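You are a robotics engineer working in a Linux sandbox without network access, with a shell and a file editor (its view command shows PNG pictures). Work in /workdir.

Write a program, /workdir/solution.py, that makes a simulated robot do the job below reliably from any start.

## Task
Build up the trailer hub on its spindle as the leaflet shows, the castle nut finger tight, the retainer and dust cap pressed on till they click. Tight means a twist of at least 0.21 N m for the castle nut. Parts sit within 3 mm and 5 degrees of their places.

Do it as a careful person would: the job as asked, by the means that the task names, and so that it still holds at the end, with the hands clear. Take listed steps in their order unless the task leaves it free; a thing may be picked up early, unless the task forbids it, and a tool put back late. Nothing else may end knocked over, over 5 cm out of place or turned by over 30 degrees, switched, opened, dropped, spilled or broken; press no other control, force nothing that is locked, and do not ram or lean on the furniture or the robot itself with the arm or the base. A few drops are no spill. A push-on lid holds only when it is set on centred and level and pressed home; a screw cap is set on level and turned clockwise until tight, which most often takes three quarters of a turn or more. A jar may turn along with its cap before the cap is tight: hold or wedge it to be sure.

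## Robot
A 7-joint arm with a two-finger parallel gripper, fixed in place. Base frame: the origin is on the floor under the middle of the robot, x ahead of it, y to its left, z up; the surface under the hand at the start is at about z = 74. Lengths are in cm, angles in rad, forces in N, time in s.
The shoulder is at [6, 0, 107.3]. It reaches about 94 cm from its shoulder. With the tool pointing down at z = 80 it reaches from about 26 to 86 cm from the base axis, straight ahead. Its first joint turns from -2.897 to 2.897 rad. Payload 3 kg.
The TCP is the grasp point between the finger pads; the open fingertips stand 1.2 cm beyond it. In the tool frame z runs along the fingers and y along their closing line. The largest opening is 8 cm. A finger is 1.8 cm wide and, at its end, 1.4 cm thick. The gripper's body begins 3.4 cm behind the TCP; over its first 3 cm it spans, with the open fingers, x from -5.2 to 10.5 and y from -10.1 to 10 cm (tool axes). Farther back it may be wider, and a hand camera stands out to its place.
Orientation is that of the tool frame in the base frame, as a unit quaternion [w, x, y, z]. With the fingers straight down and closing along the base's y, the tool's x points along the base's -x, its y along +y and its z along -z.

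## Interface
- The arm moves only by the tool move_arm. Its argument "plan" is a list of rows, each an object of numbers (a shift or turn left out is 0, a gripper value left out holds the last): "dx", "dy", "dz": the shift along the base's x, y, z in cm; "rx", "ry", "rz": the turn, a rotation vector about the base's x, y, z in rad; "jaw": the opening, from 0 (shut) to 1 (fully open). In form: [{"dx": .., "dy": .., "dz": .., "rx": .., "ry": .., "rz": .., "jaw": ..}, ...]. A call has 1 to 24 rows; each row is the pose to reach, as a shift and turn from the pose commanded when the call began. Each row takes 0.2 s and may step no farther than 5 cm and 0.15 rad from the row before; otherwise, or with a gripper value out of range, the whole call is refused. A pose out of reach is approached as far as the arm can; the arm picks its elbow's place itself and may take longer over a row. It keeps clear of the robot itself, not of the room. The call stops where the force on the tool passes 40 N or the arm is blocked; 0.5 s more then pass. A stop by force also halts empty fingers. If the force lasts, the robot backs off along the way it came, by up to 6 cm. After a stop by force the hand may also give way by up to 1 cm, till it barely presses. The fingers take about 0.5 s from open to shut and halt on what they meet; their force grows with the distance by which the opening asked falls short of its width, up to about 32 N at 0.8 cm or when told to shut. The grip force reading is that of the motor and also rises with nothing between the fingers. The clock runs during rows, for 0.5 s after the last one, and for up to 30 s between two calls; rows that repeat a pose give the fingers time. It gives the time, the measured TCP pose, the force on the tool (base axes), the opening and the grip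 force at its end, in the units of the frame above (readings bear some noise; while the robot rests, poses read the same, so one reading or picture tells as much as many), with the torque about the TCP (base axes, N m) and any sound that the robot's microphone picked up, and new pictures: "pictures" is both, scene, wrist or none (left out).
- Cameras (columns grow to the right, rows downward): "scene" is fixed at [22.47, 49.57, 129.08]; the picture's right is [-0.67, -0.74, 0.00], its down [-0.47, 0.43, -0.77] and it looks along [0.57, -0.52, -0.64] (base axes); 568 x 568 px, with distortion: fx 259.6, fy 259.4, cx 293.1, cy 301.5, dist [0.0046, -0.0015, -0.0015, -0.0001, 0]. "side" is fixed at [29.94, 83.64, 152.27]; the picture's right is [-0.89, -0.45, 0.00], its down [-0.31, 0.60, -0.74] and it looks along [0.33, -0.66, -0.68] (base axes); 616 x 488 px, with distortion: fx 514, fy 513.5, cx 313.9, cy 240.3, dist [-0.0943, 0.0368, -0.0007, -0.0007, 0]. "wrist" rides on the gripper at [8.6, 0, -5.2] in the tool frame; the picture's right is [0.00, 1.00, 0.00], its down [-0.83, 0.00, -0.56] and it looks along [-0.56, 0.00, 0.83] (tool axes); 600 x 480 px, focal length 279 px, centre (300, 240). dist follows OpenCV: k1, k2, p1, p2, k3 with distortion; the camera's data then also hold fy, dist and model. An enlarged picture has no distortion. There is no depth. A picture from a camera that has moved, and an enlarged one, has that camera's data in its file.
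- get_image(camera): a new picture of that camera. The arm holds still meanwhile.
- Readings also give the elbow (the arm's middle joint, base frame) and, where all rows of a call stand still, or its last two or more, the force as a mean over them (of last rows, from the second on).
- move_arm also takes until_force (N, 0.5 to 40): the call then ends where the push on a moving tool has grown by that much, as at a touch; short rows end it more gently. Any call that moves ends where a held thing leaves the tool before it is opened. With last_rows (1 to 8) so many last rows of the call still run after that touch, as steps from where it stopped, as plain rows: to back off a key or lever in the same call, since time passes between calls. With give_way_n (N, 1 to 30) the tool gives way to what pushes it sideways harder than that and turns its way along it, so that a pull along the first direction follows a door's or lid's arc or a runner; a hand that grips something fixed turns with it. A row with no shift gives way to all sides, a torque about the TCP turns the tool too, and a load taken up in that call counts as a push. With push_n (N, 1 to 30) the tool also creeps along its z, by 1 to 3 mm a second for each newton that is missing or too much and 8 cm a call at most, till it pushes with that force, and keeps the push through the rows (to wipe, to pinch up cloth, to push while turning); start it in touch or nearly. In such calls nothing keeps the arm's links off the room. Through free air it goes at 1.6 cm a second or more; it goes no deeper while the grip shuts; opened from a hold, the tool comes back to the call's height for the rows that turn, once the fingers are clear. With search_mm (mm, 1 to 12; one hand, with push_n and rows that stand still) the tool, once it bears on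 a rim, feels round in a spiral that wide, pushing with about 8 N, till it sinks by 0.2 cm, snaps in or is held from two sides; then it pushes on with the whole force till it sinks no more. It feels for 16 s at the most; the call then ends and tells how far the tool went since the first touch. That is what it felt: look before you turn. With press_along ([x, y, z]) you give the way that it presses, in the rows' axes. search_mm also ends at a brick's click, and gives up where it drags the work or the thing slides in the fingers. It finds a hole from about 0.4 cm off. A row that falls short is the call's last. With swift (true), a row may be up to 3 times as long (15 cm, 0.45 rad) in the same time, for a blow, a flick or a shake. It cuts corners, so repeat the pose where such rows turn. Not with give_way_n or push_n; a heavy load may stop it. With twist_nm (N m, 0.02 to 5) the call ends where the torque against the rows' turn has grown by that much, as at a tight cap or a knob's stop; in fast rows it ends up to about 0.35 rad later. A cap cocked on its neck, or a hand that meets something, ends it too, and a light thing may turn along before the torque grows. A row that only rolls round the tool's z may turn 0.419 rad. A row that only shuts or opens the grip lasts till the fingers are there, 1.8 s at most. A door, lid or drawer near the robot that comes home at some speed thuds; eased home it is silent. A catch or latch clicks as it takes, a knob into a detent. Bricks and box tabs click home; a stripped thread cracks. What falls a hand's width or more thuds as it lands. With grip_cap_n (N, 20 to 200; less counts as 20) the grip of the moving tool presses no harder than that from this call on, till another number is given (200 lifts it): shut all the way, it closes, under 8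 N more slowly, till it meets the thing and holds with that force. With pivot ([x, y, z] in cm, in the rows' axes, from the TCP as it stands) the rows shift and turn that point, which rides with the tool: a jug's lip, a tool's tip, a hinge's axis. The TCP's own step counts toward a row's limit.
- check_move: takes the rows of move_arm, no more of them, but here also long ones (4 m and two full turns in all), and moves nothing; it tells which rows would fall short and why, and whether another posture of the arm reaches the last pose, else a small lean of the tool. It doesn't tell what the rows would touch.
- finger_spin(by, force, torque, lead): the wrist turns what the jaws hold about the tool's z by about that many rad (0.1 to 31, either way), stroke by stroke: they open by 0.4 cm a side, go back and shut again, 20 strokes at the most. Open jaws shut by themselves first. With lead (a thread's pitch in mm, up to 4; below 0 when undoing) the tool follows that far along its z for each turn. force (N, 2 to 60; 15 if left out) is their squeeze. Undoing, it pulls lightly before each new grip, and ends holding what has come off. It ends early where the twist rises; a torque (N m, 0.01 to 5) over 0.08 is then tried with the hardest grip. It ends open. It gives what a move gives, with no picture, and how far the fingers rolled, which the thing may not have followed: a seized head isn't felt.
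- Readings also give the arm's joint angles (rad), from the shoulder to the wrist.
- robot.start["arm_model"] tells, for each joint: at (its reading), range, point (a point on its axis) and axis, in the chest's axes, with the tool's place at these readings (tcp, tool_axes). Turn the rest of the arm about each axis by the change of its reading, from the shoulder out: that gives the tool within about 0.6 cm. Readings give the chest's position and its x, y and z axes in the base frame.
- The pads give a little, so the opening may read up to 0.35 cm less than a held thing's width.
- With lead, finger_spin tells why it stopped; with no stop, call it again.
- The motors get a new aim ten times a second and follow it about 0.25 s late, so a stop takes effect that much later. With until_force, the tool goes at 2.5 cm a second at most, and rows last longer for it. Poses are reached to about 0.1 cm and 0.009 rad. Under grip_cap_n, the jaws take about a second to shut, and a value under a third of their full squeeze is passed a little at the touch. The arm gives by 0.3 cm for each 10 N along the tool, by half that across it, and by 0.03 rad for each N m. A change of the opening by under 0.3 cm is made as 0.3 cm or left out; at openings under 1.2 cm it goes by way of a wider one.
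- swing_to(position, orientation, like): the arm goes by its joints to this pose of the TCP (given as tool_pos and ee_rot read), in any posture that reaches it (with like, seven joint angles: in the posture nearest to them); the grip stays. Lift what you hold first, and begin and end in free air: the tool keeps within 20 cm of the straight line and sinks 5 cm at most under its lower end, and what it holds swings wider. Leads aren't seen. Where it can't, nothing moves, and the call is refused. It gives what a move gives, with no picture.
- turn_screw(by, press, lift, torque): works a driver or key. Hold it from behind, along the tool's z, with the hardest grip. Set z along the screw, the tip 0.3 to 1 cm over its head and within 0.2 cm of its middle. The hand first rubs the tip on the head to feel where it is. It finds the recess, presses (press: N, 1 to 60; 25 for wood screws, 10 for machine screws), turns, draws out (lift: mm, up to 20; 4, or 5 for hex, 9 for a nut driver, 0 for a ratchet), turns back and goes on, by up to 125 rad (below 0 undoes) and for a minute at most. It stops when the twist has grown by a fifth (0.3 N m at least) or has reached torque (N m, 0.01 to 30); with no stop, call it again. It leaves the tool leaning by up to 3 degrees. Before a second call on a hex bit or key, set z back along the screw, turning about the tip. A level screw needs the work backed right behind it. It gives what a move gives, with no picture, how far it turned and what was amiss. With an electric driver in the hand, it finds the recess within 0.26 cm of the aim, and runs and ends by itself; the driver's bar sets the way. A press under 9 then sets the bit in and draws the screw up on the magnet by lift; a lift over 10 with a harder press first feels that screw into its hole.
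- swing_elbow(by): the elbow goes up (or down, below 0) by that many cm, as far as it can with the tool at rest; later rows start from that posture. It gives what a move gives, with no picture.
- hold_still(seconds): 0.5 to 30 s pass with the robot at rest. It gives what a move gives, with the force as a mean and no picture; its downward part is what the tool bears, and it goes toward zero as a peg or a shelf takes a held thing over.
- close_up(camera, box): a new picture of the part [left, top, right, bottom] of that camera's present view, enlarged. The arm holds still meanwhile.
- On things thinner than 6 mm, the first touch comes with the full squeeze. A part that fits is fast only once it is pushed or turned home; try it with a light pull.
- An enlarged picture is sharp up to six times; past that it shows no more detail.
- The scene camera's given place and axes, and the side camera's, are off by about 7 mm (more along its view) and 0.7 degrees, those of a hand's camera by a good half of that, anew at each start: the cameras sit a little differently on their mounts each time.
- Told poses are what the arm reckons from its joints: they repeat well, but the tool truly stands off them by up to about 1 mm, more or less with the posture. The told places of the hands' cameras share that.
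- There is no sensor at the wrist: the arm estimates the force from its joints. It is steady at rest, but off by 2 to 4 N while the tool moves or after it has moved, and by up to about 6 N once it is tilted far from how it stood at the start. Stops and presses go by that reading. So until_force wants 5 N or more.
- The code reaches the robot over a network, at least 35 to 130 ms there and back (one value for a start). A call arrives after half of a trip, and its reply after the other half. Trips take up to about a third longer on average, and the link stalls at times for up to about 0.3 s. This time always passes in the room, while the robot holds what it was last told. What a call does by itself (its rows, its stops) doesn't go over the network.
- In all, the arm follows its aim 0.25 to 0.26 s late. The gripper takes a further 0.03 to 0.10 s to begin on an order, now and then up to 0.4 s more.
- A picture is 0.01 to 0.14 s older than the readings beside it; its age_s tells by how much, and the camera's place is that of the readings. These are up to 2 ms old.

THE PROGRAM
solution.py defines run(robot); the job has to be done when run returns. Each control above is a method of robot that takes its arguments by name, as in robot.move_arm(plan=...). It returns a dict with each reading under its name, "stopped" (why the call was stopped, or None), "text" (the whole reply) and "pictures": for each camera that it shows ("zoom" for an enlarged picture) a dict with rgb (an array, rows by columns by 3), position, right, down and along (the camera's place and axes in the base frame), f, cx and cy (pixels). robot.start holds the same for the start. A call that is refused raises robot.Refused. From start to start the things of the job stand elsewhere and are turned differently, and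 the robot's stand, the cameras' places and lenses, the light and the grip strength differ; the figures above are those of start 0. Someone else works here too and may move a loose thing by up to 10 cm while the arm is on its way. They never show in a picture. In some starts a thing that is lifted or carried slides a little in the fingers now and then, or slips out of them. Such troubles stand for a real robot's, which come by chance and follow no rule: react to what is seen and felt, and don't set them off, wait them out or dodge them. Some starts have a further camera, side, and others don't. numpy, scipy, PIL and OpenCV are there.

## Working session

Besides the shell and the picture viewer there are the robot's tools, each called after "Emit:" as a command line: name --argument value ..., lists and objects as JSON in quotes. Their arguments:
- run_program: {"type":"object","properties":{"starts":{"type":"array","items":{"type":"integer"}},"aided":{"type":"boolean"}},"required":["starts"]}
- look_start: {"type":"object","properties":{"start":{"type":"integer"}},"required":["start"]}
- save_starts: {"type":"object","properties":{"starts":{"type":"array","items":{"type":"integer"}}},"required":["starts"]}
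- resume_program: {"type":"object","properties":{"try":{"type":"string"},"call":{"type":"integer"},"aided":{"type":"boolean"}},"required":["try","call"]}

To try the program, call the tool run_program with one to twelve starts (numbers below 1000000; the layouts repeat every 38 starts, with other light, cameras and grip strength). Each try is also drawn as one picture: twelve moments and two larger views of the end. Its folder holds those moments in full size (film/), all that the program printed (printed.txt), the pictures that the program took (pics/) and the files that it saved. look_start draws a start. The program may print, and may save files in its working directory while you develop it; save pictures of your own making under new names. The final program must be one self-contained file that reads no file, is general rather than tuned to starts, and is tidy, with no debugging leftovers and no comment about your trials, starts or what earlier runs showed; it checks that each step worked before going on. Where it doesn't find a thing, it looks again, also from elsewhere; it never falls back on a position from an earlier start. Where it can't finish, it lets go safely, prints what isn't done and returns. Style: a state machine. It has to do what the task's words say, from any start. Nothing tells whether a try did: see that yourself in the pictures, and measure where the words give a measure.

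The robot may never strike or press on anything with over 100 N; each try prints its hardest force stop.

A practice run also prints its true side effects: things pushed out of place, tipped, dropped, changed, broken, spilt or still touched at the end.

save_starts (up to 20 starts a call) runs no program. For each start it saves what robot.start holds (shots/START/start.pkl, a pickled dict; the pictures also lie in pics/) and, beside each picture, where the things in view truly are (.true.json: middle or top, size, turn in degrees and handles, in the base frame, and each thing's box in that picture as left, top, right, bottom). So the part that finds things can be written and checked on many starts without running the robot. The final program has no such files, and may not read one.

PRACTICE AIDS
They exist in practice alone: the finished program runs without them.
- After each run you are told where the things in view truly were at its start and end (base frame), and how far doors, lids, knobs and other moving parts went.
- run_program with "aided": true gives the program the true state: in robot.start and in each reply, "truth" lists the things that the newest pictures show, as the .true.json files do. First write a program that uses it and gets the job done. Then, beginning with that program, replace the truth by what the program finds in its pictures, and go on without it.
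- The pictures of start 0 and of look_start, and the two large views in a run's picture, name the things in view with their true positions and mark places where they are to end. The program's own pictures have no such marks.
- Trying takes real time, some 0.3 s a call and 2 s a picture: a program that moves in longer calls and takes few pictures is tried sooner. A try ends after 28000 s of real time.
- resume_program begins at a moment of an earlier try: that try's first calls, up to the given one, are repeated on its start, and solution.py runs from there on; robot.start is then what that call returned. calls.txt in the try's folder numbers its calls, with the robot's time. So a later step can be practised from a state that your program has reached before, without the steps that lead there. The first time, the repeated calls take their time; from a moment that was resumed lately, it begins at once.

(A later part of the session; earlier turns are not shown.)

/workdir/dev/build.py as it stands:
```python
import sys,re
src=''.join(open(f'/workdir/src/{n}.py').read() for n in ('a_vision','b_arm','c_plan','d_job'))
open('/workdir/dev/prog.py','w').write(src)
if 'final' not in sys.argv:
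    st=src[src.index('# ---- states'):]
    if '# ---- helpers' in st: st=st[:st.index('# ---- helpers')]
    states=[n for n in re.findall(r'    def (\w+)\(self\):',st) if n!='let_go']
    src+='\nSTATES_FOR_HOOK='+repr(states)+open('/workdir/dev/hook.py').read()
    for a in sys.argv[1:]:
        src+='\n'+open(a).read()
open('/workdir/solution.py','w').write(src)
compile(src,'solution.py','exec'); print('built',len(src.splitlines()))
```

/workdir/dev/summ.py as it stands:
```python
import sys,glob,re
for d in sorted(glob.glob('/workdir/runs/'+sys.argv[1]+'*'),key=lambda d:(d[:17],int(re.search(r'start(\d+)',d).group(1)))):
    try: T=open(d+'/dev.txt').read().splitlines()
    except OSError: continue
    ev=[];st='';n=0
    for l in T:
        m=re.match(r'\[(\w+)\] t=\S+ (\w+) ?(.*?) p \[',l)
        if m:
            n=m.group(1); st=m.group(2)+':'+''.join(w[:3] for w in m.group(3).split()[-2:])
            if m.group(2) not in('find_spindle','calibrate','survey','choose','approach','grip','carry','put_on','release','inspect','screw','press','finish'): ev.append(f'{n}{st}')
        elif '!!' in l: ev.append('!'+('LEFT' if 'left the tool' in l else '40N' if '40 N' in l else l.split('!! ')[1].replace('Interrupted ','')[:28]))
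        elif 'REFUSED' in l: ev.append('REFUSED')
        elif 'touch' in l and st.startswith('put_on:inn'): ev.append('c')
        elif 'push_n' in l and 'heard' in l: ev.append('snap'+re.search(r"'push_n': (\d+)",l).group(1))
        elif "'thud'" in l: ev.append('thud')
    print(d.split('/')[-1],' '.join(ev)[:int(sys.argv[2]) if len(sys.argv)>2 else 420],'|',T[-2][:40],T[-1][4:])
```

```bash
cd /workdir && sed -n 272,328p src/d_job.py && cat src/c_plan.py
```

```text
            if pose.match > GOOD_MATCH:
                if any(part.lies_alike(pose, other) for other in doubtful):
                    return pose
                doubtful.append(pose)
        return None

    # ---- states

    def find_spindle(self):
        for angle in (None, 0.4, -0.1, 0.9, -0.6, 1.4):
            if angle is not None:
                viewpoint = at_height(SHOULDER + 33 * heading(angle), SURVEY_HEIGHT)
                self.arm.travel(viewpoint, tool_axes(angle), SURVEY_HEIGHT)
            for _, foot in BenchMap(self.eye.wide()).places("spindle"):
                view = self.eye.close(SPINDLE_AND_PLATE, Pose(foot), 4.0)
                poses = [Pose(foot, turn(yaw * UP)) for yaw in bearing(foot) + span(np.pi / 2, 0.05)]
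                shifts = lattice((ALONG, 3.5, 0.2), (ACROSS, 3.5, 0.2), (UP, 1.0, 1.0))
                pose = locate(view, SPINDLE_AND_PLATE, poses, shifts, freedom(1, 1, 1, 0.007, 0.007, 0.1),
                              blur=2.5, reaches=(6, 4, 4))
                if pose.match > FAINT_MATCH:
                    self.spindle = Pose(at_height(pose.foot, BENCH), turn(pose.yaw * UP))
                    return self.calibrate
        raise GiveUp("the spindle wasn't found")

    def calibrate(self):
        """Looks at the spindle from several sides, to learn its place and the camera's."""
        facing, sightings = bearing(self.spindle.foot), []
        for back, above, roll in ((16, 17, 0), (0, 12, -1.5), (0, 8, 2.6), (0, 2, 1.5), (0, 2, -1.2), (0, 1, 0)):
            position = at_height(self.spindle.foot - back * heading(facing), SPINDLE_TOP + above)
            with suppress(Interrupted):
                self.arm.travel(position, tool_axes(facing + roll), position[2])
                sighting = self.sight_spindle()
                if sighting:
                    sightings.append(sighting)
                    self.spindle = self.eye.calibrate(sightings)
        if len(sightings) < 4:
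            raise Interrupted("the spindle couldn't be measured")
        return self.find_leaflet

    def find_leaflet(self):
        """The hand has to keep clear of the leaflet. Looks from further places as long as its corners are hidden."""
        sightings = []
        for viewpoint in VIEWPOINTS:
            self.go_to_viewpoint(viewpoint)
            sightings.append(BenchMap(self.eye.wide()).leaflet(self.spindle))
            if sightings[-1].match > SURE_MATCH:
                break
        self.leaflet = best_of(sightings)
        return self.survey

    def survey(self):
        """Looks over the bench, from further places as long as a part is missing."""
        for viewpoint in VIEWPOINTS:
            hints = self.look_from(viewpoint)
            if hints:                    # once more, from where the likeliest place shows well
                facing = self.spindle.local(hints[0])[:2] - [14, 0]
                self.look_from(tuple(0.75 * facing + 0.25 * np.array(viewpoint)))


# ---------------------------------------------------------------- the parts and the room for the hand

@dataclass(eq=False)
class Part:
    name: str
    look: str
    shape: Shape
    width: float                         # between the fingers
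    grip: float                          # height of the TCP over its foot
    seat: float                          # height of its foot over the bench once it is fitted
    touch: float                         # and where it first bears when it is lowered
    fitting: str = "slip"                # "slip", "screw" or "press"
    squash: float = 0.0                  # a soft part is squeezed by just this much
    slant: float = 0.0                   # pads that lie flat along a thin wall may cling to it, so they cross it aslant

    @property
    def opening(self):
        """Of the fingers round it."""
        return min(self.width + 2.0, 8.0)

    def lies_alike(self, one, other):
        """Whether a grasp for one of these poses suits the other."""
        spin = wrap(one.yaw - other.yaw, self.shape.period) if self.shape.period and one.tilt < 0.1 else 0
        shift = np.linalg.norm(one.middle(self.shape) - other.middle(self.shape))
        return shift < 0.7 and np.linalg.norm(one.axis - other.axis) < 0.15 and abs(spin) < 0.15

    def columns(self, pose):
        """Upright cylinders (x, y, radius, top) that enclose the part."""
        x, y, z = pose.middle(self.shape)
        if self.shape is HUB:
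            return [(x, y, radius, pose.foot[2] + top) for radius, top in ((6.2, 2.0), (5.7, 4.8), (2.85, 8.0))]
        return [(x, y, 4.6 if on_rest(self, pose) else self.shape.radius, z + self.shape.depth(np.pi - pose.tilt))]


PARTS = [Part("grease seal", "seal", SEAL, 4.6, 1.35, 3.8, 3.8, squash=1.1),
         Part("inner bearing", "bearing", NARROW_END_UP, 4.4, 1.0, 4.7, 4.7),
         Part("wheel hub", "hub", HUB, 5.7, 6.3, 4.35, 4.35),
         Part("outer bearing", "bearing", WIDE_END_UP, 4.4, 1.8, 10.2, 10.2),
         Part("spindle washer", "washer", WASHER, 3.8, 0.95, 11.7, 11.7),
         Part("castle nut", "nut", NUT, 2.9, 1.8, 12.0, 13.0, "screw"),
         Part("nut retainer", "retainer", RETAINER, 3.3, 1.35, 13.5, 13.8, "press"),
         Part("dust cap", "cap", CAP, 4.7, 2.4, 11.77, 12.22, "press", slant=0.22)]
WHEEL_HUB, NUT_RETAINER, DUST_CAP = PARTS[2], PARTS[6], PARTS[7]
PLATE_HEIGHT, FLANGE_HEIGHT = 0.5, 2.0
REST_HEIGHT = 1.6                        # of the wooden rail that the washer lies on
ARM_LENGTH = 71.94                       # from the shoulder to the wrist, stretched
GRASP_TILTS = (0, 0.12, 0.22, 0.33, 0.42, 0.5, 0.58, -0.12, -0.22, -0.33, -0.44, -0.55, -0.66, -0.78, -0.9, -1.0)
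GRASP_SHORTS = (0, 0.4, 0.8, 1.2)        # a tilted hand may stay this far short of the part's middle
RELEASE_TILTS = np.linspace(-1.0, 0.5, 76)
TIPPING_COST = 12.0                      # of pushing a lying part upright instead of gripping it
NO_WAY = 999.0                           # the cost of a pose that the hand can't take


def on_rest(part, pose):
    return part.shape is WASHER and abs(pose.foot[2] - BENCH - REST_HEIGHT) < 0.4 and pose.tilt < 0.1


def rail_yaw(view, washer):
    """The direction in which the wooden rest under the washer is longest."""
    offsets = level_grid(5.0, 0.2)
    wood = view.sample(view.colours()["wood"], (washer.foot - REST_HEIGHT / 2 * UP + offsets)[None])[0]
    wood *= np.linalg.norm(offsets, axis=1) < 5.0
    if wood.sum() < 50:
        return 0.0
    spread = np.cov(offsets[:, :2].T, aweights=wood)
    return 0.5 * np.arctan2(2 * spread[0, 1], spread[0, 0] - spread[1, 1])


def box_points(x, y, z, spacing=1.6):
    sides = [np.linspace(low, high, int(np.ceil((high - low) / spacing)) + 1) for low, high in (x, y, z)]
    return np.array(list(product(*sides)))


HAND_BODY = np.vstack([box_points((-3.2, 3.2), (-10.1, 10.1), (-3.4, -3.4)),
                       box_points((-5.2, -5.2), (-10.1, 10.1), (-4.2, -4.2)),
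                       box_points((-5.2, 3.2), (-10.1, 10.1), (-11, -5.9), 2.9),
                       box_points((4.8, 8.0), (-3.5, 3.5), (-3.4, -3.4)),
                       box_points((9.8, 9.8), (-3.5, 3.5), (-4.9, -4.9)),
                       box_points((6, 11.5), (-3.5, 3.5), (-11, -6.8), 3.0)])


def finger_points(opening):
    inner = opening / 2
    finger = np.vstack([box_points((-0.9, 0.9), (inner, inner + 1.5), (-1.0, TIP), 2.2),
                        box_points((-1.0, 1.0), (inner, inner + 3.2), (-2.2, -2.2), 2.0)])
    return np.vstack([finger, finger * [1, -1, 1]])


def hand_depth(tilt):
    """How far the fingertips, or at a steep tilt the hand's body, reach under the TCP."""
    sine, cosine = np.abs(np.sin(tilt)), np.cos(tilt)
    body = np.where(tilt < 0, 5.15 * sine - 4.4 * cosine, 9.75 * sine - 5.05 * cosine)
    return np.maximum(TIP * cosine + 0.9 * sine, body)


def wrist_of(positions, axes):
    """Where the wrist's middle is for each pose of the tool."""
    along = axes[:, :, 2]
    knuckle = positions - 20.7 * along
    out = knuckle - SHOULDER
    return knuckle - 8.8 * unit(out - (out * along).sum(1, keepdims=True) * along)


def within_reach(positions, axes):
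    """For each pose of the tool, whether the arm's length and the wrist's roll and bend allow it.
    With the fingers pointing far outward the wrist is straight, and the forearm may roll down on to the bench."""
    roll = np.arctan2(-axes[:, 0, 1], axes[:, 1, 1]) - bearing(positions)
    stretch = np.linalg.norm(wrist_of(positions, axes) - SHOULDER, axis=1)
    outward = np.arcsin((unit((positions - SHOULDER) * [1, 1, 0]) * axes[:, :, 2]).sum(1))
    return ((np.abs(wrap(roll - ROLL_MIDDLE)) < ROLL_REACH) & (stretch < ARM_LENGTH - 0.2)
            & (outward < np.minimum(0.013 * level_distance(positions, SHOULDER) - 0.14, 0.8)))


@dataclass
class Surroundings:
    columns: list                        # the things on the bench, as upright cylinders
    leaflet: Pose
    failed: list                         # poses of the tool that came to nothing

    def room(self, positions, axes, opening):
        """For each pose of the tool, the least distance of hand and forearm from the things on the bench."""
        fingers = finger_points(opening)
        tool_points = np.vstack([fingers, HAND_BODY, np.outer([-13, -18, -23], UP)])
        wrist = wrist_of(positions, axes)
        back = unit(SHOULDER - wrist)
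        left = unit(np.cross(axes[:, :, 2], back))
        forearm = [wrist + along * back + side * left for along in (0, 5, 10, 15, 20) for side in (-0.5, 3.5, 7.5)]
        points = np.concatenate([positions[:, None] + np.einsum("nij,kj->nki", axes, tool_points),
                                 np.stack(forearm, 1)], 1).astype(np.float32)
        radii = np.r_[np.zeros(len(tool_points) - 3), np.full(3, 5.0), np.full(len(forearm), 5.3)]
        ahead, aside, above = np.moveaxis(self.leaflet.local(points), -1, 0)
        gaps = np.maximum(above * np.sin(LEAFLET_SLOPE) - ahead * np.cos(LEAFLET_SLOPE),
                          np.abs(aside) - LEAFLET_REACH - 0.5)
        gaps[:, len(fingers):] = np.minimum(gaps, above + 1.0)[:, len(fingers):]
        for x, y, radius, top in self.columns:
            out, over = np.hypot(points[..., 0] - x, points[..., 1] - y) - radius, points[..., 2] - top
            gaps = np.minimum(gaps, np.where((out > 0) & (over > 0), np.hypot(out, over), np.maximum(out, over)))
        return (gaps - radii).min(1)

    def crowding(self, spots, radius):
        """For each spot on the bench, how much room the hand would lack round a thing of that radius."""
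        gaps = [level_distance(spots, np.array([x, y, 0])) - size - (11 if top > BENCH + 4 else 5)
                for x, y, size, top in self.columns]
        gaps.append(-self.leaflet.local(spots)[:, 0] - 12)
        return np.maximum(radius - np.min(gaps, axis=0), 0)

    def cost(self, positions, axes, opening):
        """For each pose of the tool, what speaks against it: little room, or an earlier failure like it."""
        room = self.room(positions, axes, opening)
        cost = 2 * np.maximum(2 - room, 0) + 12 * np.maximum(0.7 - room, 0) + NO_WAY * (room < -2.5)
        for pose in self.failed:
            unlike = ((positions - pose.foot) ** 2).sum(1) / 16 + 4 * ((axes - pose.axes) ** 2).sum((1, 2))
            cost = cost + 6 * np.exp(-unlike)
        return cost


@dataclass
class Grasp:
    axes: np.ndarray
    shift: np.ndarray                    # of the TCP from the part's middle
    cost: float
    direct: bool = False                 # the part can go straight on to the spindle in this grasp
    stroke: tuple = ()                   # or it isn't gripped at all, but tipped up along these further shifts

    def tool_pose(self, part, place):
        return Pose(place.middle(part.shape) + self.shift, self.axes)


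def closing_directions(part, pose):
    """A yaw of the tool that suits the part, and the period after which another does (0: all do)."""
    if np.sin(pose.tilt) > 0.1:
        return np.arctan2(pose.axis[1], pose.axis[0]), np.pi
    if on_rest(part, pose):
        return pose.yaw, np.pi
    if part.shape.period:
        return pose.yaw + np.pi / 2, part.shape.period
    return bearing(pose.foot), 0.0


def plan_grasp(part, pose, surroundings, floor=BENCH):
    """The grasp that reaches the part with room to spare and lets the hand stand it most nearly upright.
    The TCP stays above the floor."""
    shape, middle = part.shape, pose.middle(part.shape)
    support = middle[2] - shape.depth(pose.tilt)
    facing, period = closing_directions(part, pose)
    yaws, tilts, shorts = np.array(list(product(facing + np.arange(24) * np.pi / 12, GRASP_TILTS, GRASP_SHORTS))).T
    sine, cosine = np.abs(np.sin(tilts)), np.cos(tilts)
    askew = np.abs(wrap(yaws - facing, period)) if period else 0 * yaws
    able = (shorts == 0) | (tilts != 0) & (shorts < TIP * sine + 0.9 * cosine - 0.45)
    able &= askew < (0.55 if on_rest(part, pose) else 0.3)
    if pose.place(np.outer(shape.widest, UP))[:, 2].max() < support + 0.45 and not on_rest(part, pose):
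        able &= shorts == 0              # only the lowest corner of a tilted finger meets such a low rim
        shorts = TIP * sine - 0.65 * cosine
    ahead = np.c_[np.cos(yaws), np.sin(yaws), 0 * yaws]
    anchor = pose.place(part.grip * UP) if pose.tilt < 0.1 or shape is HUB else middle
    positions = anchor - (shorts * np.sign(tilts))[:, None] * ahead
    lowest = BENCH + hand_depth(tilts) if on_rest(part, pose) else support + hand_depth(tilts) - 0.2
    positions[:, 2] = np.maximum(max(anchor[2], floor), lowest)
    axes = np.array([tool_axes(yaw, tilt) for yaw, tilt in zip(yaws, tilts)])
    able &= within_reach(positions, axes)
    lean = np.arctan2(ahead @ pose.axis, pose.axis[2])
    able &= np.abs(wrap(lean + tilts, np.pi)) > part.slant - 0.04
    left_over = np.abs(wrap((lean + tilts)[:, None] - RELEASE_TILTS)).min(1)
    plain = (np.abs(tilts) == part.slant) & (shorts <= 0)
    cost = (2 * ~plain + 4 * np.abs(tilts) + 3 * np.maximum(shorts, 0) + 5 * askew + 12 * left_over
            + 0.3 * np.abs(wrap(yaws - bearing(middle))) + NO_WAY * ~able)
    cost[able] += surroundings.cost(positions[able], axes[able], part.opening)
    best = cost.argmin()
    direct = plain[best] and pose.tilt < 0.1 and (askew[best] < 0.1 or shape is not NUT)
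    return Grasp(axes[best], positions[best] - middle, cost[best], direct)


def plan_stroke(path, yaw, askews, middle, surroundings):
    """The cheapest way to run the shut fingers along the path, with the tool turned off that yaw by one of askews."""
    outward, options = np.cross(heading(bearing(middle)), UP), []
    for askew, lean in product(askews, (0, 0.15, 0.3, 0.45, 0.6)):
        axes = np.tile(turn(lean * outward) @ tool_axes(yaw + askew), (len(path), 1, 1))
        cost = (TIPPING_COST + 4 * lean + 3 * abs(wrap(askew, np.pi / 2))
                + (surroundings.cost(path, axes, 0) + NO_WAY * ~within_reach(path, axes)).max())
        options.append(Grasp(axes[0], path[0] - middle, cost, stroke=tuple(path[1:] - path[0])))
    return min(options, key=lambda grasp: grasp.cost)


def swung(point, pivot, ahead, angles):
    """The point's way as a thing tips ahead over the pivot."""
    return np.array([pivot + turn(angle * np.cross(UP, ahead)) @ (point - pivot) for angle in angles])


def plan_tipping(shape, pose, surroundings):
    """The stroke that pushes a lying part over its rim on to its foot."""
    back = unit(pose.axis * [1, 1, 0])
    down = shape.radius * (np.cos(pose.tilt) * back - np.sin(pose.tilt) * UP)
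    rim = pose.place(shape.widest.min() * UP) + down
    edge = pose.place((FLANGE_HEIGHT if shape is HUB else shape.height) * UP) - down
    angles = np.linspace(0, pose.tilt + 0.2 - np.arctan(2 * shape.radius / shape.height), 16)
    path = swung(edge, rim, -back, angles) + 0.9 * back + 0.2 * UP
    return plan_stroke(np.array([path[0] + 2 * back, *path]), np.arctan2(back[1], back[0]), np.arange(12) * np.pi / 6,
                       pose.middle(shape), surroundings)


def plan_toppling(pose, surroundings):
    """The stroke that presses down the flange of a hub that stands upside down, till it lies on its side.
    It needs room ahead, to be tipped on to its foot from there."""
    end, options = pose.place(HUB.height * UP), []
    for yaw in np.arange(24) * np.pi / 12:
        ahead = heading(yaw)
        arc = swung(pose.place(1.2 * UP) + 5.0 * ahead, end + 2.85 * ahead, ahead, np.linspace(0, 0.75, 12))
        path = np.vstack([arc[0] + UP, arc, arc[-1] + np.outer(np.arange(0.6, 6, 0.6), ahead)]) + 0.9 * ahead + TIP * UP
        grasp = plan_stroke(path, yaw + np.pi, [0], pose.middle(HUB), surroundings)
        way = end + np.outer([5, 10, 16], ahead)
        out_of_reach = max(abs(level_distance(way[-1], SHOULDER) - 56) - 8, 0)
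        grasp.cost += surroundings.crowding(way, HUB.radius).mean() + out_of_reach
        options.append(grasp)
    return min(options, key=lambda grasp: grasp.cost)


def plan_set_down(part, held, start, chart, surroundings):
    """The tool's pose that stands the held part as upright as it can on a free spot within easy reach, or None."""
    shape = part.shape
    tilt = max(RELEASE_TILTS, key=lambda tilt: (tool_axes(0, tilt) @ held.axis)[2])
    standing = Pose(tool_axes(0, tilt) @ held.foot, tool_axes(0, tilt) @ held.axes)
    height = max(shape.depth(standing.tilt) - standing.middle(shape)[2], hand_depth(tilt))
    grid, radius = chart.grid[::10, ::10], level_distance(chart.grid[::10, ::10], SHOULDER)
    near, far = (48, 56) if tilt < -0.6 else (42, 72)
    green, green_around = (chart.share("green", 0, 0, shape.radius + margin)[::10, ::10] for margin in (3, 10))
    free = (green > 0.97) & chart.seen[::10, ::10] & (radius > near) & (radius < far)
    spots = grid[free] + height * UP
    if not len(spots):
        return None
    spot_costs = (0.05 * level_distance(spots, start.foot) + surroundings.crowding(spots, shape.radius)
                  + 15 * (1 - green_around[free]))
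    chosen, rolls = np.array(list(product(np.argsort(spot_costs)[:40], range(-3, 7)))).T
    positions = spots[chosen]
    axes = np.array([tool_axes(bearing(spot) + roll * np.pi / 6, tilt) for spot, roll in zip(positions, rolls)])
    cost = (spot_costs[chosen] + (0.1 + abs(tilt)) * np.abs(rolls) + NO_WAY * ~within_reach(positions, axes)
            + surroundings.cost(positions, axes, part.opening))
    return Pose(positions[cost.argmin()], axes[cost.argmin()]) if cost.min() < NO_WAY else None
```

```bash
cd /workdir && cat src/b_arm.py && python dev/build.py final && awk 'length>120' solution.py | wc -l
```

```text
# ---------------------------------------------------------------- arm and camera

ROLL_MIDDLE, ROLL_REACH = 0.78, 2.65     # the yaws that the wrist allows, counted from the arm's bearing
TIP = 1.2                                # the fingertips stand this far beyond the TCP


class Interrupted(Exception):
    """A move through free air didn't get to its end."""


def bearing(point):
    return np.arctan2(point[..., 1], point[..., 0] - SHOULDER[0])


def tool_axes(yaw, tilt=0.0):
    """The fingers point down; a tilt above 0 lowers the camera's side of the hand."""
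    return turn(yaw * UP) @ turn(-tilt * ACROSS) @ DOWN


def attitude(position, axes):
    """The tool's lean about x and y and its yaw, the yaw counted the way the wrist gets there."""
    lean = lean_of(-axes[:, 2])
    across = turn(-lean) @ axes[:, 1]
    middle = bearing(position) + ROLL_MIDDLE
    return lean + UP * (middle + wrap(np.arctan2(-across[0], across[1]) - middle))


def axes_of(attitude):
    return turn(attitude * [1, 1, 0]) @ tool_axes(attitude[2])


class Arm:
    """Moves the tool to poses in the base frame and keeps the newest readings."""

    def __init__(self, robot):
        self.robot = robot
        self.sounds, self.lost_hold, self.stuck = "", False, False
        self.read(robot.start)
        self.first_pose, self.first_joints = self.pose, self.joints

    def read(self, reply, aim=None):
        """Takes in a reply. aim is the commanded position and attitude, if the call ran as planned.
        Rows count from the commanded pose, so that is followed here, evened out against the readings."""
        self.position, self.opening = np.array(reply["tool_pos"], float), reply["opening"]
        self.axes = Rotation.from_quat(np.roll(reply["ee_rot"], -1)).as_matrix()
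        self.joints = np.array(reply["joint angles"], float)
        self.sounds += str(reply.get("heard") or "")
        self.lost_hold |= "left the tool" in (reply["stopped"] or "")
        reached = np.r_[self.position, attitude(self.position, self.axes)]
        if aim is None or reply["stopped"] or np.abs(reached - aim).max() > 0.35:
            self.aim, self.readings = reached, 1
        else:
            self.readings = min(self.readings + 1, 5)
            self.aim = aim + (reached - aim) / self.readings
        return reply

    @property
    def pose(self):
        return Pose(self.position, self.axes)

    @property
    def heard_click(self):
        return "snap" in self.sounds or "click" in self.sounds

    def jaws(self, opening):
        """Sets the opening. A stop by force halts the fingers, so then it is asked for once more."""
        plan = [{"jaw": float(np.clip(opening / 8, 0, 1))}]
        for _ in range(2):
            if not self.read(self.robot.move_arm(plan=plan), self.aim)["stopped"]:
                break

    def push(self, force):
        """Presses straight down, giving way to the sides."""
        self.read(self.robot.move_arm(plan=[{}] * 8, push_n=force, press_along=[0, 0, -1], give_way_n=3))

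    def spin(self, way, torque, lead):
        """Screws what is held on (way 1) or off (way -1) by some turns. Tells what stopped it, or None."""
        return self.read(self.robot.finger_spin(by=31 * way, force=15, torque=torque, lead=lead * way))["stopped"]

    def swing(self, pose, joints):
        """Swings the arm to the pose, in the posture nearest to these joint angles, if there is a way."""
        orientation = np.roll(Rotation.from_matrix(pose.axes).as_quat(), 1)
        with suppress(self.robot.Refused):
            self.read(self.robot.swing_to(position=pose.foot.tolist(), orientation=orientation.tolist(),
                                          like=joints.tolist()))

    def follow(self, aims, **options):
        """Runs through these positions and attitudes in one call. Tells what stopped it, or None."""
        plan = []
        for aim in aims:
            rotation = Rotation.from_matrix(axes_of(aim[3:]) @ axes_of(self.aim[3:]).T).as_rotvec()
            row = np.r_[aim[:3] - self.aim[:3], rotation]
            plan.append(dict(zip(("dx", "dy", "dz", "rx", "ry", "rz"), map(float, row))))
        return self.read(self.robot.move_arm(plan=plan, **options), aims[-1])["stopped"]

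    def move(self, position, axes=None, step=4.5, settle=0, **options):
        """Goes straight to the pose. Tells what stopped it on the way, or None."""
        goal = np.r_[position, attitude(position, axes_of(self.aim[3:]) if axes is None else axes)]
        for _ in range(12):
            way = goal - self.aim
            count = int(max(np.linalg.norm(way[:3]) / step, (np.linalg.norm(way[3:5]) + abs(way[5])) / 0.14)) + 1
            aims = [self.aim + way * k / count for k in range(1, count + 1)]
            if count <= 20:
                return self.follow(aims + [goal] * settle, **options)
            stopped = self.follow(aims[:20], **options)
            if stopped:
                return stopped
        return "the arm doesn't get on"

    def go(self, position, axes=None, **options):
        stopped = self.move(position, axes, **options)
        self.stuck = not stopped and np.linalg.norm(self.position - position) > 1.0
        if stopped or self.stuck:
            raise Interrupted(stopped or "the pose is out of reach")

    def unwind(self, height):
        """Frees the arm from a posture in which it can't go on: up, level, and back to how it began."""
        self.move(at_height(self.position, max(self.position[2], height)), step=3.0)
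        self.move(self.position, tool_axes(self.aim[5]))
        self.move(at_height(self.position, height + 15))
        if self.position[2] > height + 4:
            self.swing(self.first_pose, self.first_joints)

    def rise(self, height):
        if self.position[2] < height - 0.5:
            self.go(at_height(self.aim, height), step=3.0)

    def travel(self, position, axes, height):
        """Goes to the pose, crossing the bench no lower than that height."""
        self.rise(height)
        if position[2] < height - 0.5:
            self.go(at_height(position, height), axes)
        self.go(position, axes, settle=2)

    def feel_down(self, position, axes=None, force=6.0, step=0.25):
        """Goes down slowly till it touches something. Tells how far above the goal it ended."""
        self.move(position, axes, step, until_force=force)
        return self.position[2] - position[2]

    def lower(self, position, axes, slack=0.5, step=0.25):
        """Tells whether it got down to the pose. The force reading may jump in free air, so it tries twice."""
        return any(self.feel_down(position, axes, force, step) < slack for force in (6, 12))


class Eye:
    """The hand camera."""

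    def __init__(self, arm):
        self.arm, self.mount = arm, np.zeros(6)
        self.first = self.wide()

    def wide(self):
        return View(self.arm.robot.get_image(camera="wrist")["pictures"]["wrist"], self.mount)

    def close(self, shape, pose, margin):
        """An enlarged picture of the shape and that many cm round it."""
        points = self.arm.first_pose.place(self.arm.pose.local(pose.place(shape.above[0])))
        pixels, size = self.first.project(points), self.first.size
        extent = np.ptp(pixels, axis=0) + 2 * margin * self.first.scale(points.mean(0))
        box = np.round(size * np.clip((extent / size).max(), 1 / 6, 0.9) / 20) * 20
        box = np.round(size * box[0] / size[0])
        corner = np.clip(np.round((pixels.min(0) + pixels.max(0) - box) / 2), 0, size - box)
        reply = self.arm.robot.close_up(camera="wrist", box=[int(v) for v in (*corner, *(corner + box))])
        return View(reply["pictures"]["zoom"], self.mount)

    def sees_edge_on(self, pose):
        """Seen so, a ring's edges are straight, and any straight edges would pass for them."""
        camera = self.arm.pose.place(self.arm.first_pose.local(self.first.camera()[0]))
        return abs(pose.axis @ unit(camera - pose.foot)) < 0.12

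    def calibrate(self, sightings):
        """Sets the camera's mount so that all sightings, each (view, points, pixels), show one spindle,
        and gives that spindle."""
        def spindle_at(x):
            return Pose(at_height(x[6:8], BENCH), turn(x[8] * UP))

        def misfit(x):
            errors = [(view.project(spindle_at(x).place(points), x[:6]) - pixels).ravel() / np.sqrt(len(points))
                      for view, _, points, pixels in sightings]
            return np.concatenate([*errors, x[:3] / [0.35, 0.35, 0.75], x[3:6] / 0.005])

        last = sightings[-1][1]
        x = least_squares(misfit, np.r_[self.mount, last.foot[:2], last.yaw], x_scale="jac").x
        self.mount[:] = x[:6]
        return spindle_at(x)
built 1599
0
```

Emit:
run_program --starts '[208,209]'

```text
start 208: the program ran to its end; ended at 616 s after 277 calls; force stops 0; side effects: none; picture: runs/103_start208/film.png
truly, at the start (base frame, cm): grease seal middle [54.3, -1.5, 74.4], turned -167.0 degrees; taper bearing middle [59.0, 29.6, 74.7], turned 52.0 degrees; wheel hub middle [76.6, 20.8, 78.0], turned -166.0 degrees; taper bearing middle [42.2, -15.9, 74.8], turned 53.0 degrees; spindle washer middle [44.7, -31.8, 75.7], turned 76.0 degrees; castle nut middle [67.3, 1.2, 74.9], turned 101.0 degrees; nut retainer middle [77.1, -16.4, 74.5], turned 8.0 degrees; dust cap middle [64.7, -36.4, 75.6], turned -134.0 degrees; washer rest middle [44.7, -31.8, 74.8], turned -14.0 degrees
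truly, at the end (base frame, cm): grease seal middle [63.0, -10.0, 78.2], turned -166.0 degrees; taper bearing middle [63.0, -10.0, 79.5], turned 23.0 degrees; wheel hub middle [63.0, -10.0, 82.4], turned 170.0 degrees; taper bearing middle [63.0, -10.0, 85.0], turned 67.0 degrees; spindle washer middle [63.0, -9.9, 85.9], turned 80.0 degrees; castle nut middle [63.0, -10.0, 86.9], turned -173.0 degrees; nut retainer middle [63.0, -10.0, 88.0], turned 7.0 degrees; dust cap middle [63.0, -10.0, 87.4], turned -112.0 degrees; leaflet middle [93.8, -18.4, 87.3], turned -91.0 degrees
The hub is built up.

start 209: the program ran to its end; ended at 600 s after 292 calls; force stops 0; side effects: none; picture: runs/103_start209/film.png
truly, at the start (base frame, cm): grease seal middle [68.0, 38.6, 74.4], turned 10.0 degrees; taper bearing middle [59.1, 20.1, 74.7], turned 85.0 degrees; wheel hub middle [72.4, 18.3, 78.0], turned -57.0 degrees; taper bearing middle [67.1, -14.6, 74.8], turned 104.0 degrees; spindle washer middle [58.3, -24.3, 75.7], turned 94.0 degrees; castle nut middle [55.7, 7.7, 74.9], turned -90.0 degrees; nut retainer middle [68.4, -38.4, 74.5], turned -141.0 degrees; dust cap middle [75.7, 0.5, 75.6], turned 152.0 degrees; washer rest middle [58.3, -24.3, 74.8], turned 4.0 degrees
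truly, at the end (base frame, cm): grease seal middle [63.0, 0.0, 78.2], turned -41.0 degrees; taper bearing middle [63.0, 0.0, 79.5], turned 84.0 degrees; wheel hub middle [63.0, 0.0, 82.4], turned -88.0 degrees; taper bearing middle [63.0, 0.0, 85.0], turned 14.0 degrees; spindle washer middle [63.0, 0.0, 85.9], turned 93.0 degrees; castle nut middle [63.0, 0.0, 86.9], turned -119.0 degrees; nut retainer middle [63.0, 0.0, 88.0], turned -104.0 degrees; dust cap middle [63.0, 0.0, 87.5], turned -177.0 degrees; leaflet middle [94.3, 1.6, 87.3], turned -89.0 degrees; washer rest middle [58.3, -24.3, 74.8], turned 4.0 degrees
The hub is built up.
```

```bash
cd /workdir && ls runs | tail -20 && cat dev/show.py dev/resume.py && sed -n 1,80p dev/lab.py
```

```text
101_start201
101_start202
101_start203
101_start97
101_start98
101_start99
102_start135
102_start136
102_start137
102_start138
102_start139
102_start140
102_start141
102_start204
102_start205
102_start206
102_start207
102_start210
103_start208
103_start209
import sys,glob,cv2; sys.path.insert(0,'/workdir/dev')
from mont import *
def load(run):
    d=sorted(glob.glob('/workdir/runs/*'))[-1] if run=='-' else glob.glob('/workdir/runs/'+run+'*')[0]
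    L=pickle.load(open(d+'/log.pkl','rb'))
    for i,l in enumerate(L): l['i']=i; l['run']=d.split('/')[-1]
    return L
def rgb(l): return cv2.imdecode(l['pic']['rgb'],1)
def draw(l,over=True):
    im=rgb(l)
    if over and l['fits']:
        f=max(l['fits'],key=lambda f:f['match'])
        for p in f['px']: cv2.circle(im,(int(p[0]*8),int(p[1]*8)),8,(255,0,255),-1,cv2.LINE_AA,3)
    return im[::-1,::-1]
def label(l): return f"{l['run']} {l['i']} {l['state']} "+' '.join(f"{f['match']:.2f}" for f in l['fits'])
if __name__=='__main__':
    S=[]
    for a in sys.argv[1:]:
        if ':' not in a: continue
        run,sel=a.split(':',1); L=load(run)
        S+=[L[i] for i in eval(sel)] if sel[0] in '[r' and not sel[:3]=='rec' else [l for l in L if sel in (l['state'] or '')]
    cols=4 if len(S)>6 else 3
    mont([draw(l,'raw' not in sys.argv) for l in S],min(cols,len(S)),'/tmp/m1.png',[label(l) for l in S],scale=0.7 if len(S)>6 else 1)
"""resume.py RUN CALL STATE [extra overrides]: dev build that restores the job's knowledge as at that call."""
import sys,pickle,subprocess,numpy as np
run,call,state=sys.argv[1],int(sys.argv[2]),sys.argv[3]
L=pickle.load(open(f'/workdir/runs/{run}/log.pkl','rb'))
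off=sum(1 for _ in open(f'/workdir/runs/{run}/calls.txt'))-max(x['n'] for x in L); off=int(__import__('os').environ.get('OFF',0))
e=next((e for e in L if e['n']>=call-off),L[-1])
A=lambda x:'np.array(%r)'%np.asarray(x).tolist()
src=f'''
def _restore(self):
    self.eye.mount[:]={A(e['mount'])}
    self.spindle=Pose({A(e['spindle'][0])},{A(e['spindle'][1])})
    self.leaflet=Pose({A(e['leaflet'][0])},{A(e['leaflet'][1])})
    self.todo=[PARTS[k] for k in {e['todo']}]; self.wanted=self.todo[0]; self.part=PARTS[{e['part']}]
    self.places={{{', '.join(f'PARTS[{k}]:Pose({A(f)},{A(a)})' for k,(f,a) in e['places'].items())}}}
    self.posture=np.array({next(x for x in L if (x['state'] or '').startswith('survey'))['joints']['joint angles']})
    _LAST['job']=self
    return self.{state}
Job.find_spindle=_restore
'''
open('/tmp/o_resume.py','w').write(src)
subprocess.run(['python','/workdir/dev/build.py','/tmp/o_resume.py',*sys.argv[4:]])
import sys,importlib,types,time; sys.path.insert(0,'/workdir/dev')
from show import *
from prog import *
import prog
np.set_printoptions(precision=2,suppress=True,linewidth=180)
def view_of(l,mount=None):
    pic=dict(l['pic']); pic['rgb']=rgb(l)
    return View(pic,(l['mount'] if 'mount' in l else l['fits'][0]['mount']) if mount is None else mount)
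def hand_of(l): return Pose(np.array(l['p'],float),Rotation.from_quat(np.roll(l['q'],-1)).as_matrix())
def overlay(v,shape,pose,hiders=(),k=1):
    im=cv2.resize(v.rgb,None,fx=k,fy=k,interpolation=cv2.INTER_CUBIC)
    for p in (v.project(pose.place(v.visible(shape,pose,hiders)[0]))+0.5)*k-0.5: cv2.circle(im,(int(p[0]*8),int(p[1]*8)),10,(0,255,255),-1,cv2.LINE_AA,3)
    return im[::-1,::-1]
def job_of(l):
    j=Job.__new__(Job); v=view_of(l)
    j.eye=types.SimpleNamespace(close=lambda *a:v,wide=lambda:v,mount=v.mount)
    h=hand_of(l); j.arm=types.SimpleNamespace(pose=h,opening=l.get('opening'),axes=h.axes,position=h.foot)
    j.failed=[]; j.tries=dict.fromkeys(PARTS,0)
    if 'spindle' in l:
        j.spindle=Pose(*l['spindle']); j.todo=[PARTS[k] for k in l['todo']]; j.part=PARTS[l['part']]
        j.places={PARTS[k]:Pose(*p) for k,p in l['places'].items()}; j.held=l['held'] and Pose(*l['held'])
        j.leaflet=None if l["leaflet"] is None else Pose(*l["leaflet"]) if isinstance(l["leaflet"],tuple) else Pose(l["leaflet"],j.spindle.axes)
    else:
        j.spindle=Pose(np.array([0,0,74.])); j.todo=list(PARTS); j.places={}
    return j,v
KEY=['seal','bearing','hub','bearing','washer','castle','retainer','cap']
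def truth_of(l,part,near):
    ts=[t for t in l['truth'] or [] if KEY[PARTS.index(part)] in t['name'] and 'rest' not in t['name']]
    return min(ts,key=lambda t:np.linalg.norm(near-t['centre'])) if ts else None
def runs(pat): return [d.split('/')[-1] for d in sorted(glob.glob('/workdir/runs/'+pat))]
def load(run):
    L=pickle.load(open('/workdir/runs/'+run+'/log.pkl','rb'))
    for i,l in enumerate(L): l['i']=i; l['run']=run
    return L
```

```bash
cd /workdir && cat dev/o_drop.py; python dev/summ.py 102 900 | cut -c1-1000; ls runs/102_start135 runs/102_start135/film; sed -n 1,60p runs/102_start135/dev.txt | cut -c1-200
```

```text
_RNG=[None]; _DROPPED=set(); DROP_P=0.7; SEED=1
_carry=Job.carry
def _dropping(self):
    a=self.arm
    if _RNG[0] is None: _RNG[0]=np.random.default_rng(int(abs(self.spindle.foot[0]*1000+self.eye.mount[0]*1e5))+SEED)
    g=_RNG[0]
    if self.part not in _DROPPED:
        _DROPPED.add(self.part)
        if g.random()<(0.25 if self.part is WHEEL_HUB else DROP_P):
            h=self.carrying_height; a.rise(h); f=g.uniform(0.2,1.0)
            goal=a.position+f*(at_height(self.spindle.foot,h)-a.position)
            way=goal-a.position; n=int(np.linalg.norm(way)/4)+3
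            rows=[dict(zip(('dx','dy','dz'),map(float,way*k/n))) for k in range(1,n+1)]
            rows[-2]['jaw']=min(1.0,(self.part.width+1.5)/8)
            a.read(self.robot.move_arm(plan=rows)); a.jaws(0)
            print(f'   !! Interrupted DROP{level_distance(a.position,self.spindle.foot):.0f}')
            raise Interrupted('test')
    return _carry(self)
Job.carry=_dropping
102_start135 16find_leaflet:gresea thud !DROP2 44recover:gresea !the fingers met something 69recover:gresea !the fingers met something 85recover:gresea !the fingers met something 111recover:gresea !the fingers met something 128recover:gresea !40N 147recover:gresea !the fingers met something 169recover:gresea !the fingers met something 185recover:gresea !the fingers met something 200recover:gresea !the fingers met something 225recover:gresea !GiveUp the grease seal could | Stopped: the grease seal couldn't be fit t 817.0 calls 233 pictures 96 cpu 500
102_start136 16find_leaflet:gresea thud !DROP7 67recover:innbea 83set_down:innbea 107set_down:innbea !LEFT 108recover:innbea 124set_down:innbea 169set_down:duscap thud !DROP6 193recover:whehub !GiveUp the wheel hub is out  | Stopped: the wheel hub is out of reach.  t 549.8 calls 211 pictures 66 cpu 812
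102_start137 16find_leaflet:gresea thud !DROP3 44recover:gresea !LEFT 93recover:innbea thud !DROP15 112recover:innbea !the part isn't there 148recover:nutret 165set_down:nutret thud !LEFT 168recover:nutret 184set_down:duscap !LEFT 185recover:duscap 201set_down:duscap !LEFT 224recover:whehub thud !DROP9 265recover:outbea 280set_down:outbea thud !DROP10 349recover:casnut 364set_down:casnut thud !LEFT 367recover:casnut thud !DROP11 410recover:nutret snap20 thud !DROP24 453recover:duscap 472set_down:duscap 497set_down:duscap snap30 | The hub is built up. t 1042.7 calls 533 pictures 142 cpu 188
102_start138 16find_leaflet:gresea !the part isn't there 40recover:gresea thud !DROP10 58recover:gresea 74set_down:whehub 107recover:gresea 107set_down:gresea 152set_down:innbea thud !DROP17 178recover:innbea c thud !DROP4 244recover:outbea 269set_down:outbea thud !DROP10 315recover:spiwas thud !DROP7 356recover:casnut 371set_down:casnut 417set_down:nutret snap30 thud !DROP1 467recover:duscap 494set_down:duscap 520set_down:duscap snap20 | The hub is built up. t 1204.8 calls 556 pictures 146 cpu 276
102_start139 16find_leaflet:gresea 55recover:gresea 55set_down:gresea thud !DROP11 102recover:innbea c 142set_down:casnut 163set_down:nutret 184set_down:whehub thud !DROP5 232recover:outbea thud !DROP7 304recover:casnut 319set_down:casnut thud !DROP10 369recover:nutret 384set_down:nutret snap20 thud !DROP12 435recover:duscap 451set_down:duscap snap10 | The hub is built up. t 1005.0 calls 485 pictures 123 cpu 338
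102_start140 16find_leaflet:gresea thud !DROP14 42recover:gresea thud !DROP10 83recover:innbea c c thud !DROP8 155recover:outbea 170set_down:outbea thud !DROP1 242recover:casnut 318hunt:casnut !the hand met something 363recover:casnut 442hunt:casnut 543hunt:casnut |     fallen[333] NUT [59.16 18.98 76.  ]  t 3224.2 calls 575 pictures 334 cpu 5006
102_start141 16find_leaflet:gresea thud !DROP0 45recover:gresea thud !DROP3 95recover:innbea 121set_down:innbea !LEFT 122recover:innbea 139set_down:innbea thud !LEFT 142recover:innbea 181set_down:casnut thud !DROP6 229recover:outbea 253set_down:outbea thud !DROP13 299recover:spiwas thud !DROP16 340recover:casnut thud !DROP17 382recover:nutret snap30 thud !DROP6 427recover:duscap 456set_down:duscap 481set_down:duscap snap20 | The hub is built up. t 1266.7 calls 517 pictures 144 cpu 406
102_start204 16find_leaflet:gresea !the part isn't there 35recover:gresea thud !DROP7 53recover:gresea !the fingers missed the part 68recover:gresea !the fingers missed the part 83recover:gresea !the fingers missed the part 100recover:gresea !the part isn't there 114recover:gresea !the fingers missed the part 132recover:gresea !the fingers missed the part 150recover:gresea !the fingers missed the part 167recover:gresea !the fingers missed the part 185recover:gresea !GiveUp the grease seal could | Stopped: the grease seal couldn't be fit t 521.5 calls 194 pictures 75 cpu 258
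102_start205 16find_leaflet:gresea thud !DROP3 42recover:gresea 65hunt:gresea !40N 100recover:gresea !40N 109recover:gresea !40N 118recover:gresea !40N 126recover:gresea !40N 134recover:gresea !the hand met something 145recover:gresea 159hunt:gresea !the hand met something 197recover:gresea 212hunt:gresea 254set_down:whehub !the fingers met something | Stopped: the fingers met something. Not  t 1626.9 calls 283 pictures 144 cpu 1586
102_start206 16find_leaflet:gresea thud !DROP8 65recover:innbea c c 109set_down:nutret 131set_down:whehub thud !DROP18 202recover:spiwas !the fingers met something 216recover:spiwas thud !DROP9 256recover:casnut thud !DROP7 298recover:nutret 313set_down:nutret snap30 thud !DROP13 363recover:duscap snap10 | The hub is built up. t 741.8 calls 392 pictures 96 cpu 77
102_start207 16find_leaflet:gresea thud !DROP4 42recover:gresea 77set_down:gresea 124set_down:innbea thud !DROP6 157recover:innbea c snap30 snap20 | The hub is built up. t 841.9 calls 342 pictures 96 cpu 243
102_start210 16find_leaflet:gresea 66set_down:innbea !DROP3 116recover:whehub !GiveUp the wheel hub is out  | Stopped: the wheel hub is out of reach.  t 387.5 calls 143 pictures 57 cpu 734
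runs/102_start135:
calls.txt
dev.txt
film
film.png
log.pkl
pics
printed.txt
solution.py

runs/102_start135/film:
00_0s.png
01_28s.png
02_47s.png
03_71s.png
04_134s.png
05_192s.png
06_242s.png
07_322s.png
08_406s.png
09_560s.png
10_684s.png
11_817s.png
[1] t=None find_spindle grease seal p [ 47.12   1.51 108.75] op 8.01
    fit[2] SPINDLE_AND_PLATE [62.97 20.18 74.16] tilt 0.5 m 0.87 
[3] t=None calibrate grease seal p [ 47.12   1.51 108.75] op 8.01
    fit[3] SPINDLE [62.8  19.99 74.37] tilt 0.4 m 0.94 
    fit[4] SPINDLE [62.98 20.19 74.01] tilt 0.4 m 0.86 
    fit[5] SPINDLE [63.04 19.95 74.09] tilt 0.3 m 0.84 
    fit[6] SPINDLE [63.01 20.06 73.99] tilt 0.1 m 0.86 
    fit[7] SPINDLE [62.98 20.02 73.99] tilt 0.1 m 0.90 
    fit[8] SPINDLE [62.99 20.04 74.01] tilt 0.0 m 0.86 
    mount [-0.08  0.23  0.41  0.61  0.11  0.11] spindle [62.99 20.04 74.  ] 0.001
[16] t=31.3 find_leaflet grease seal p [62.99 20.06 88.09] op 8.01
[21] t=38.4 survey grease seal p [ 61.01  20.05 109.97] op 8.01
    fit[12] SEAL [42.25 30.92 74.09] tilt 0.0 m 0.90 
    fit[13] RETAINER [51.8  10.76 74.1 ] tilt 0.0 m 0.82 
    fit[14] WASHER [61.07 -5.98 75.66] tilt 0.0 m 0.93 
    fit[15] HUB [72.52 42.29 73.94] tilt 0.0 m 0.68 
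    fit[16] NUT [53.9  22.53 74.  ] tilt 0.0 m 0.87 
    fit[17] CAP [75.02 30.22 74.05] tilt 0.0 m 0.99 
    fit[18] NARROW_END_UP [65.57  2.09 74.03] tilt 0.0 m 0.38 
    fit[18] WIDE_END_UP [65.53  2.11 74.08] tilt 0.0 m 0.88 
    fit[19] NARROW_END_UP [54.17 30.65 74.07] tilt 0.0 m 0.92 
    leaflet [21.6  5.2  0. ] -0.125 0.91
[31] t=41.4 choose grease seal p [ 39.02  20.   110.  ] op 8.01
[31] t=41.4 approach grease seal p [ 39.02  20.   110.  ] op 8.01
    fit[20] SEAL [42.3  30.99 73.98] tilt 0.0 m 0.92 
    grasp roll -0.00 tilt -0.00 shift [0.  0.  0.9] cost 0.0 direct True
[35] t=54.8 grip grease seal p [42.24 30.93 82.47] op 6.6
    fit[21] SEAL [42.26 31.03 73.94] tilt 0.0 m 0.98 
      43 move_arm {} p [61.13, 20.99, 92.13] F [-0.7, -1.4, 0.7] op 6.14 {'heard': 'thud'}
   !! Interrupted DROP2
[44] t=71.2 recover grease seal p [61.12 20.95 92.13] op 0.0 held [-0.01  0.    1.33] [-0. -0. -1.]
[46] t=73.3 inspect grease seal p [61.15 21.   93.19] op 6.92
    fit[22] SEAL [62.89 20.06 77.44] tilt 0.8 m 0.28 
    fit[23] SEAL [62.91 20.38 78.79] tilt 38.0 m 0.27 
    fit[24] SEAL [63.01 20.12 77.63] tilt 1.3 m 0.38 
    fit[25] SEAL [63.22 20.06 79.  ] tilt 33.9 m 0.33 
    fit[26] SEAL [63.09 19.92 77.43] tilt 2.1 m 0.24 
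    fit[27] SEAL [63.26 19.79 78.  ] tilt 33.2 m 0.34 
[55] t=115.3 survey grease seal p [62.98 20.05 94.1 ] op 6.92
    fit[29] SEAL [57.73 22.45 74.05] tilt 0.0 m 0.40 
    fit[30] SEAL [57.92 22.47 74.57] tilt 0.0 m 0.39 
    fallen[30] SEAL [57.73 22.42 74.86] tilt 19.4 m 0.79 
[60] t=135.2 choose grease seal p [ 39.05  19.95 110.02] op 6.92
[60] t=135.2 approach grease seal p [ 39.05  19.95 110.02] op 6.92
    fit[31] SEAL [57.86 22.51 74.52] tilt 0.0 m 0.21 
    fallen[31] SEAL [57.81 22.44 74.68] tilt 19.7 m 0.83 
    grasp roll -0.41 tilt 0.58 shift [0.   0.   0.11] cost 15.7 direct False
[64] t=152.0 grip grease seal p [57.57 22.45 82.4 ] op 6.61
    fit[32] SEAL [57.65 22.45 74.65] tilt 20.7 m 0.64 
      68 move_arm {'until_force': 6} p [57.42, 22.44, 75.92] F [0.3, -1.7, 1.2] op 6.61 {"row 12: touch; the commanded pose now lies on the row's line, as far
      69 move_arm {'until_force': 12} p [57.37, 22.47, 75.88] F [-0.6, -2.1, 0.9] op 6.61 {"row 6: touch; the commanded pose now lies on the row's line, as far 
   !! Interrupted the fingers met something
[69] t=181.5 recover grease seal p [57.37 22.47 75.88] op 6.61
[71] t=184.2 survey grease seal p [57.5  22.42 93.07] op 6.9
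    fit[34] SEAL [58.13 22.48 74.3 ] tilt 0.0 m 0.40 
    fit[35] SEAL [58.11 22.48 74.3 ] tilt 0.0 m 0.39 
    fallen[35] SEAL [57.62 22.42 75.05] tilt 19.1 m 0.81 
[76] t=191.6 choose grease seal p [ 39.01  19.96 110.01] op 6.9
[76] t=191.6 approach grease seal p [ 39.01  19.96 110.01] op 6.9
    fit[36] SEAL [58.35 22.43 74.63] tilt 0.0 m 0.19 
```

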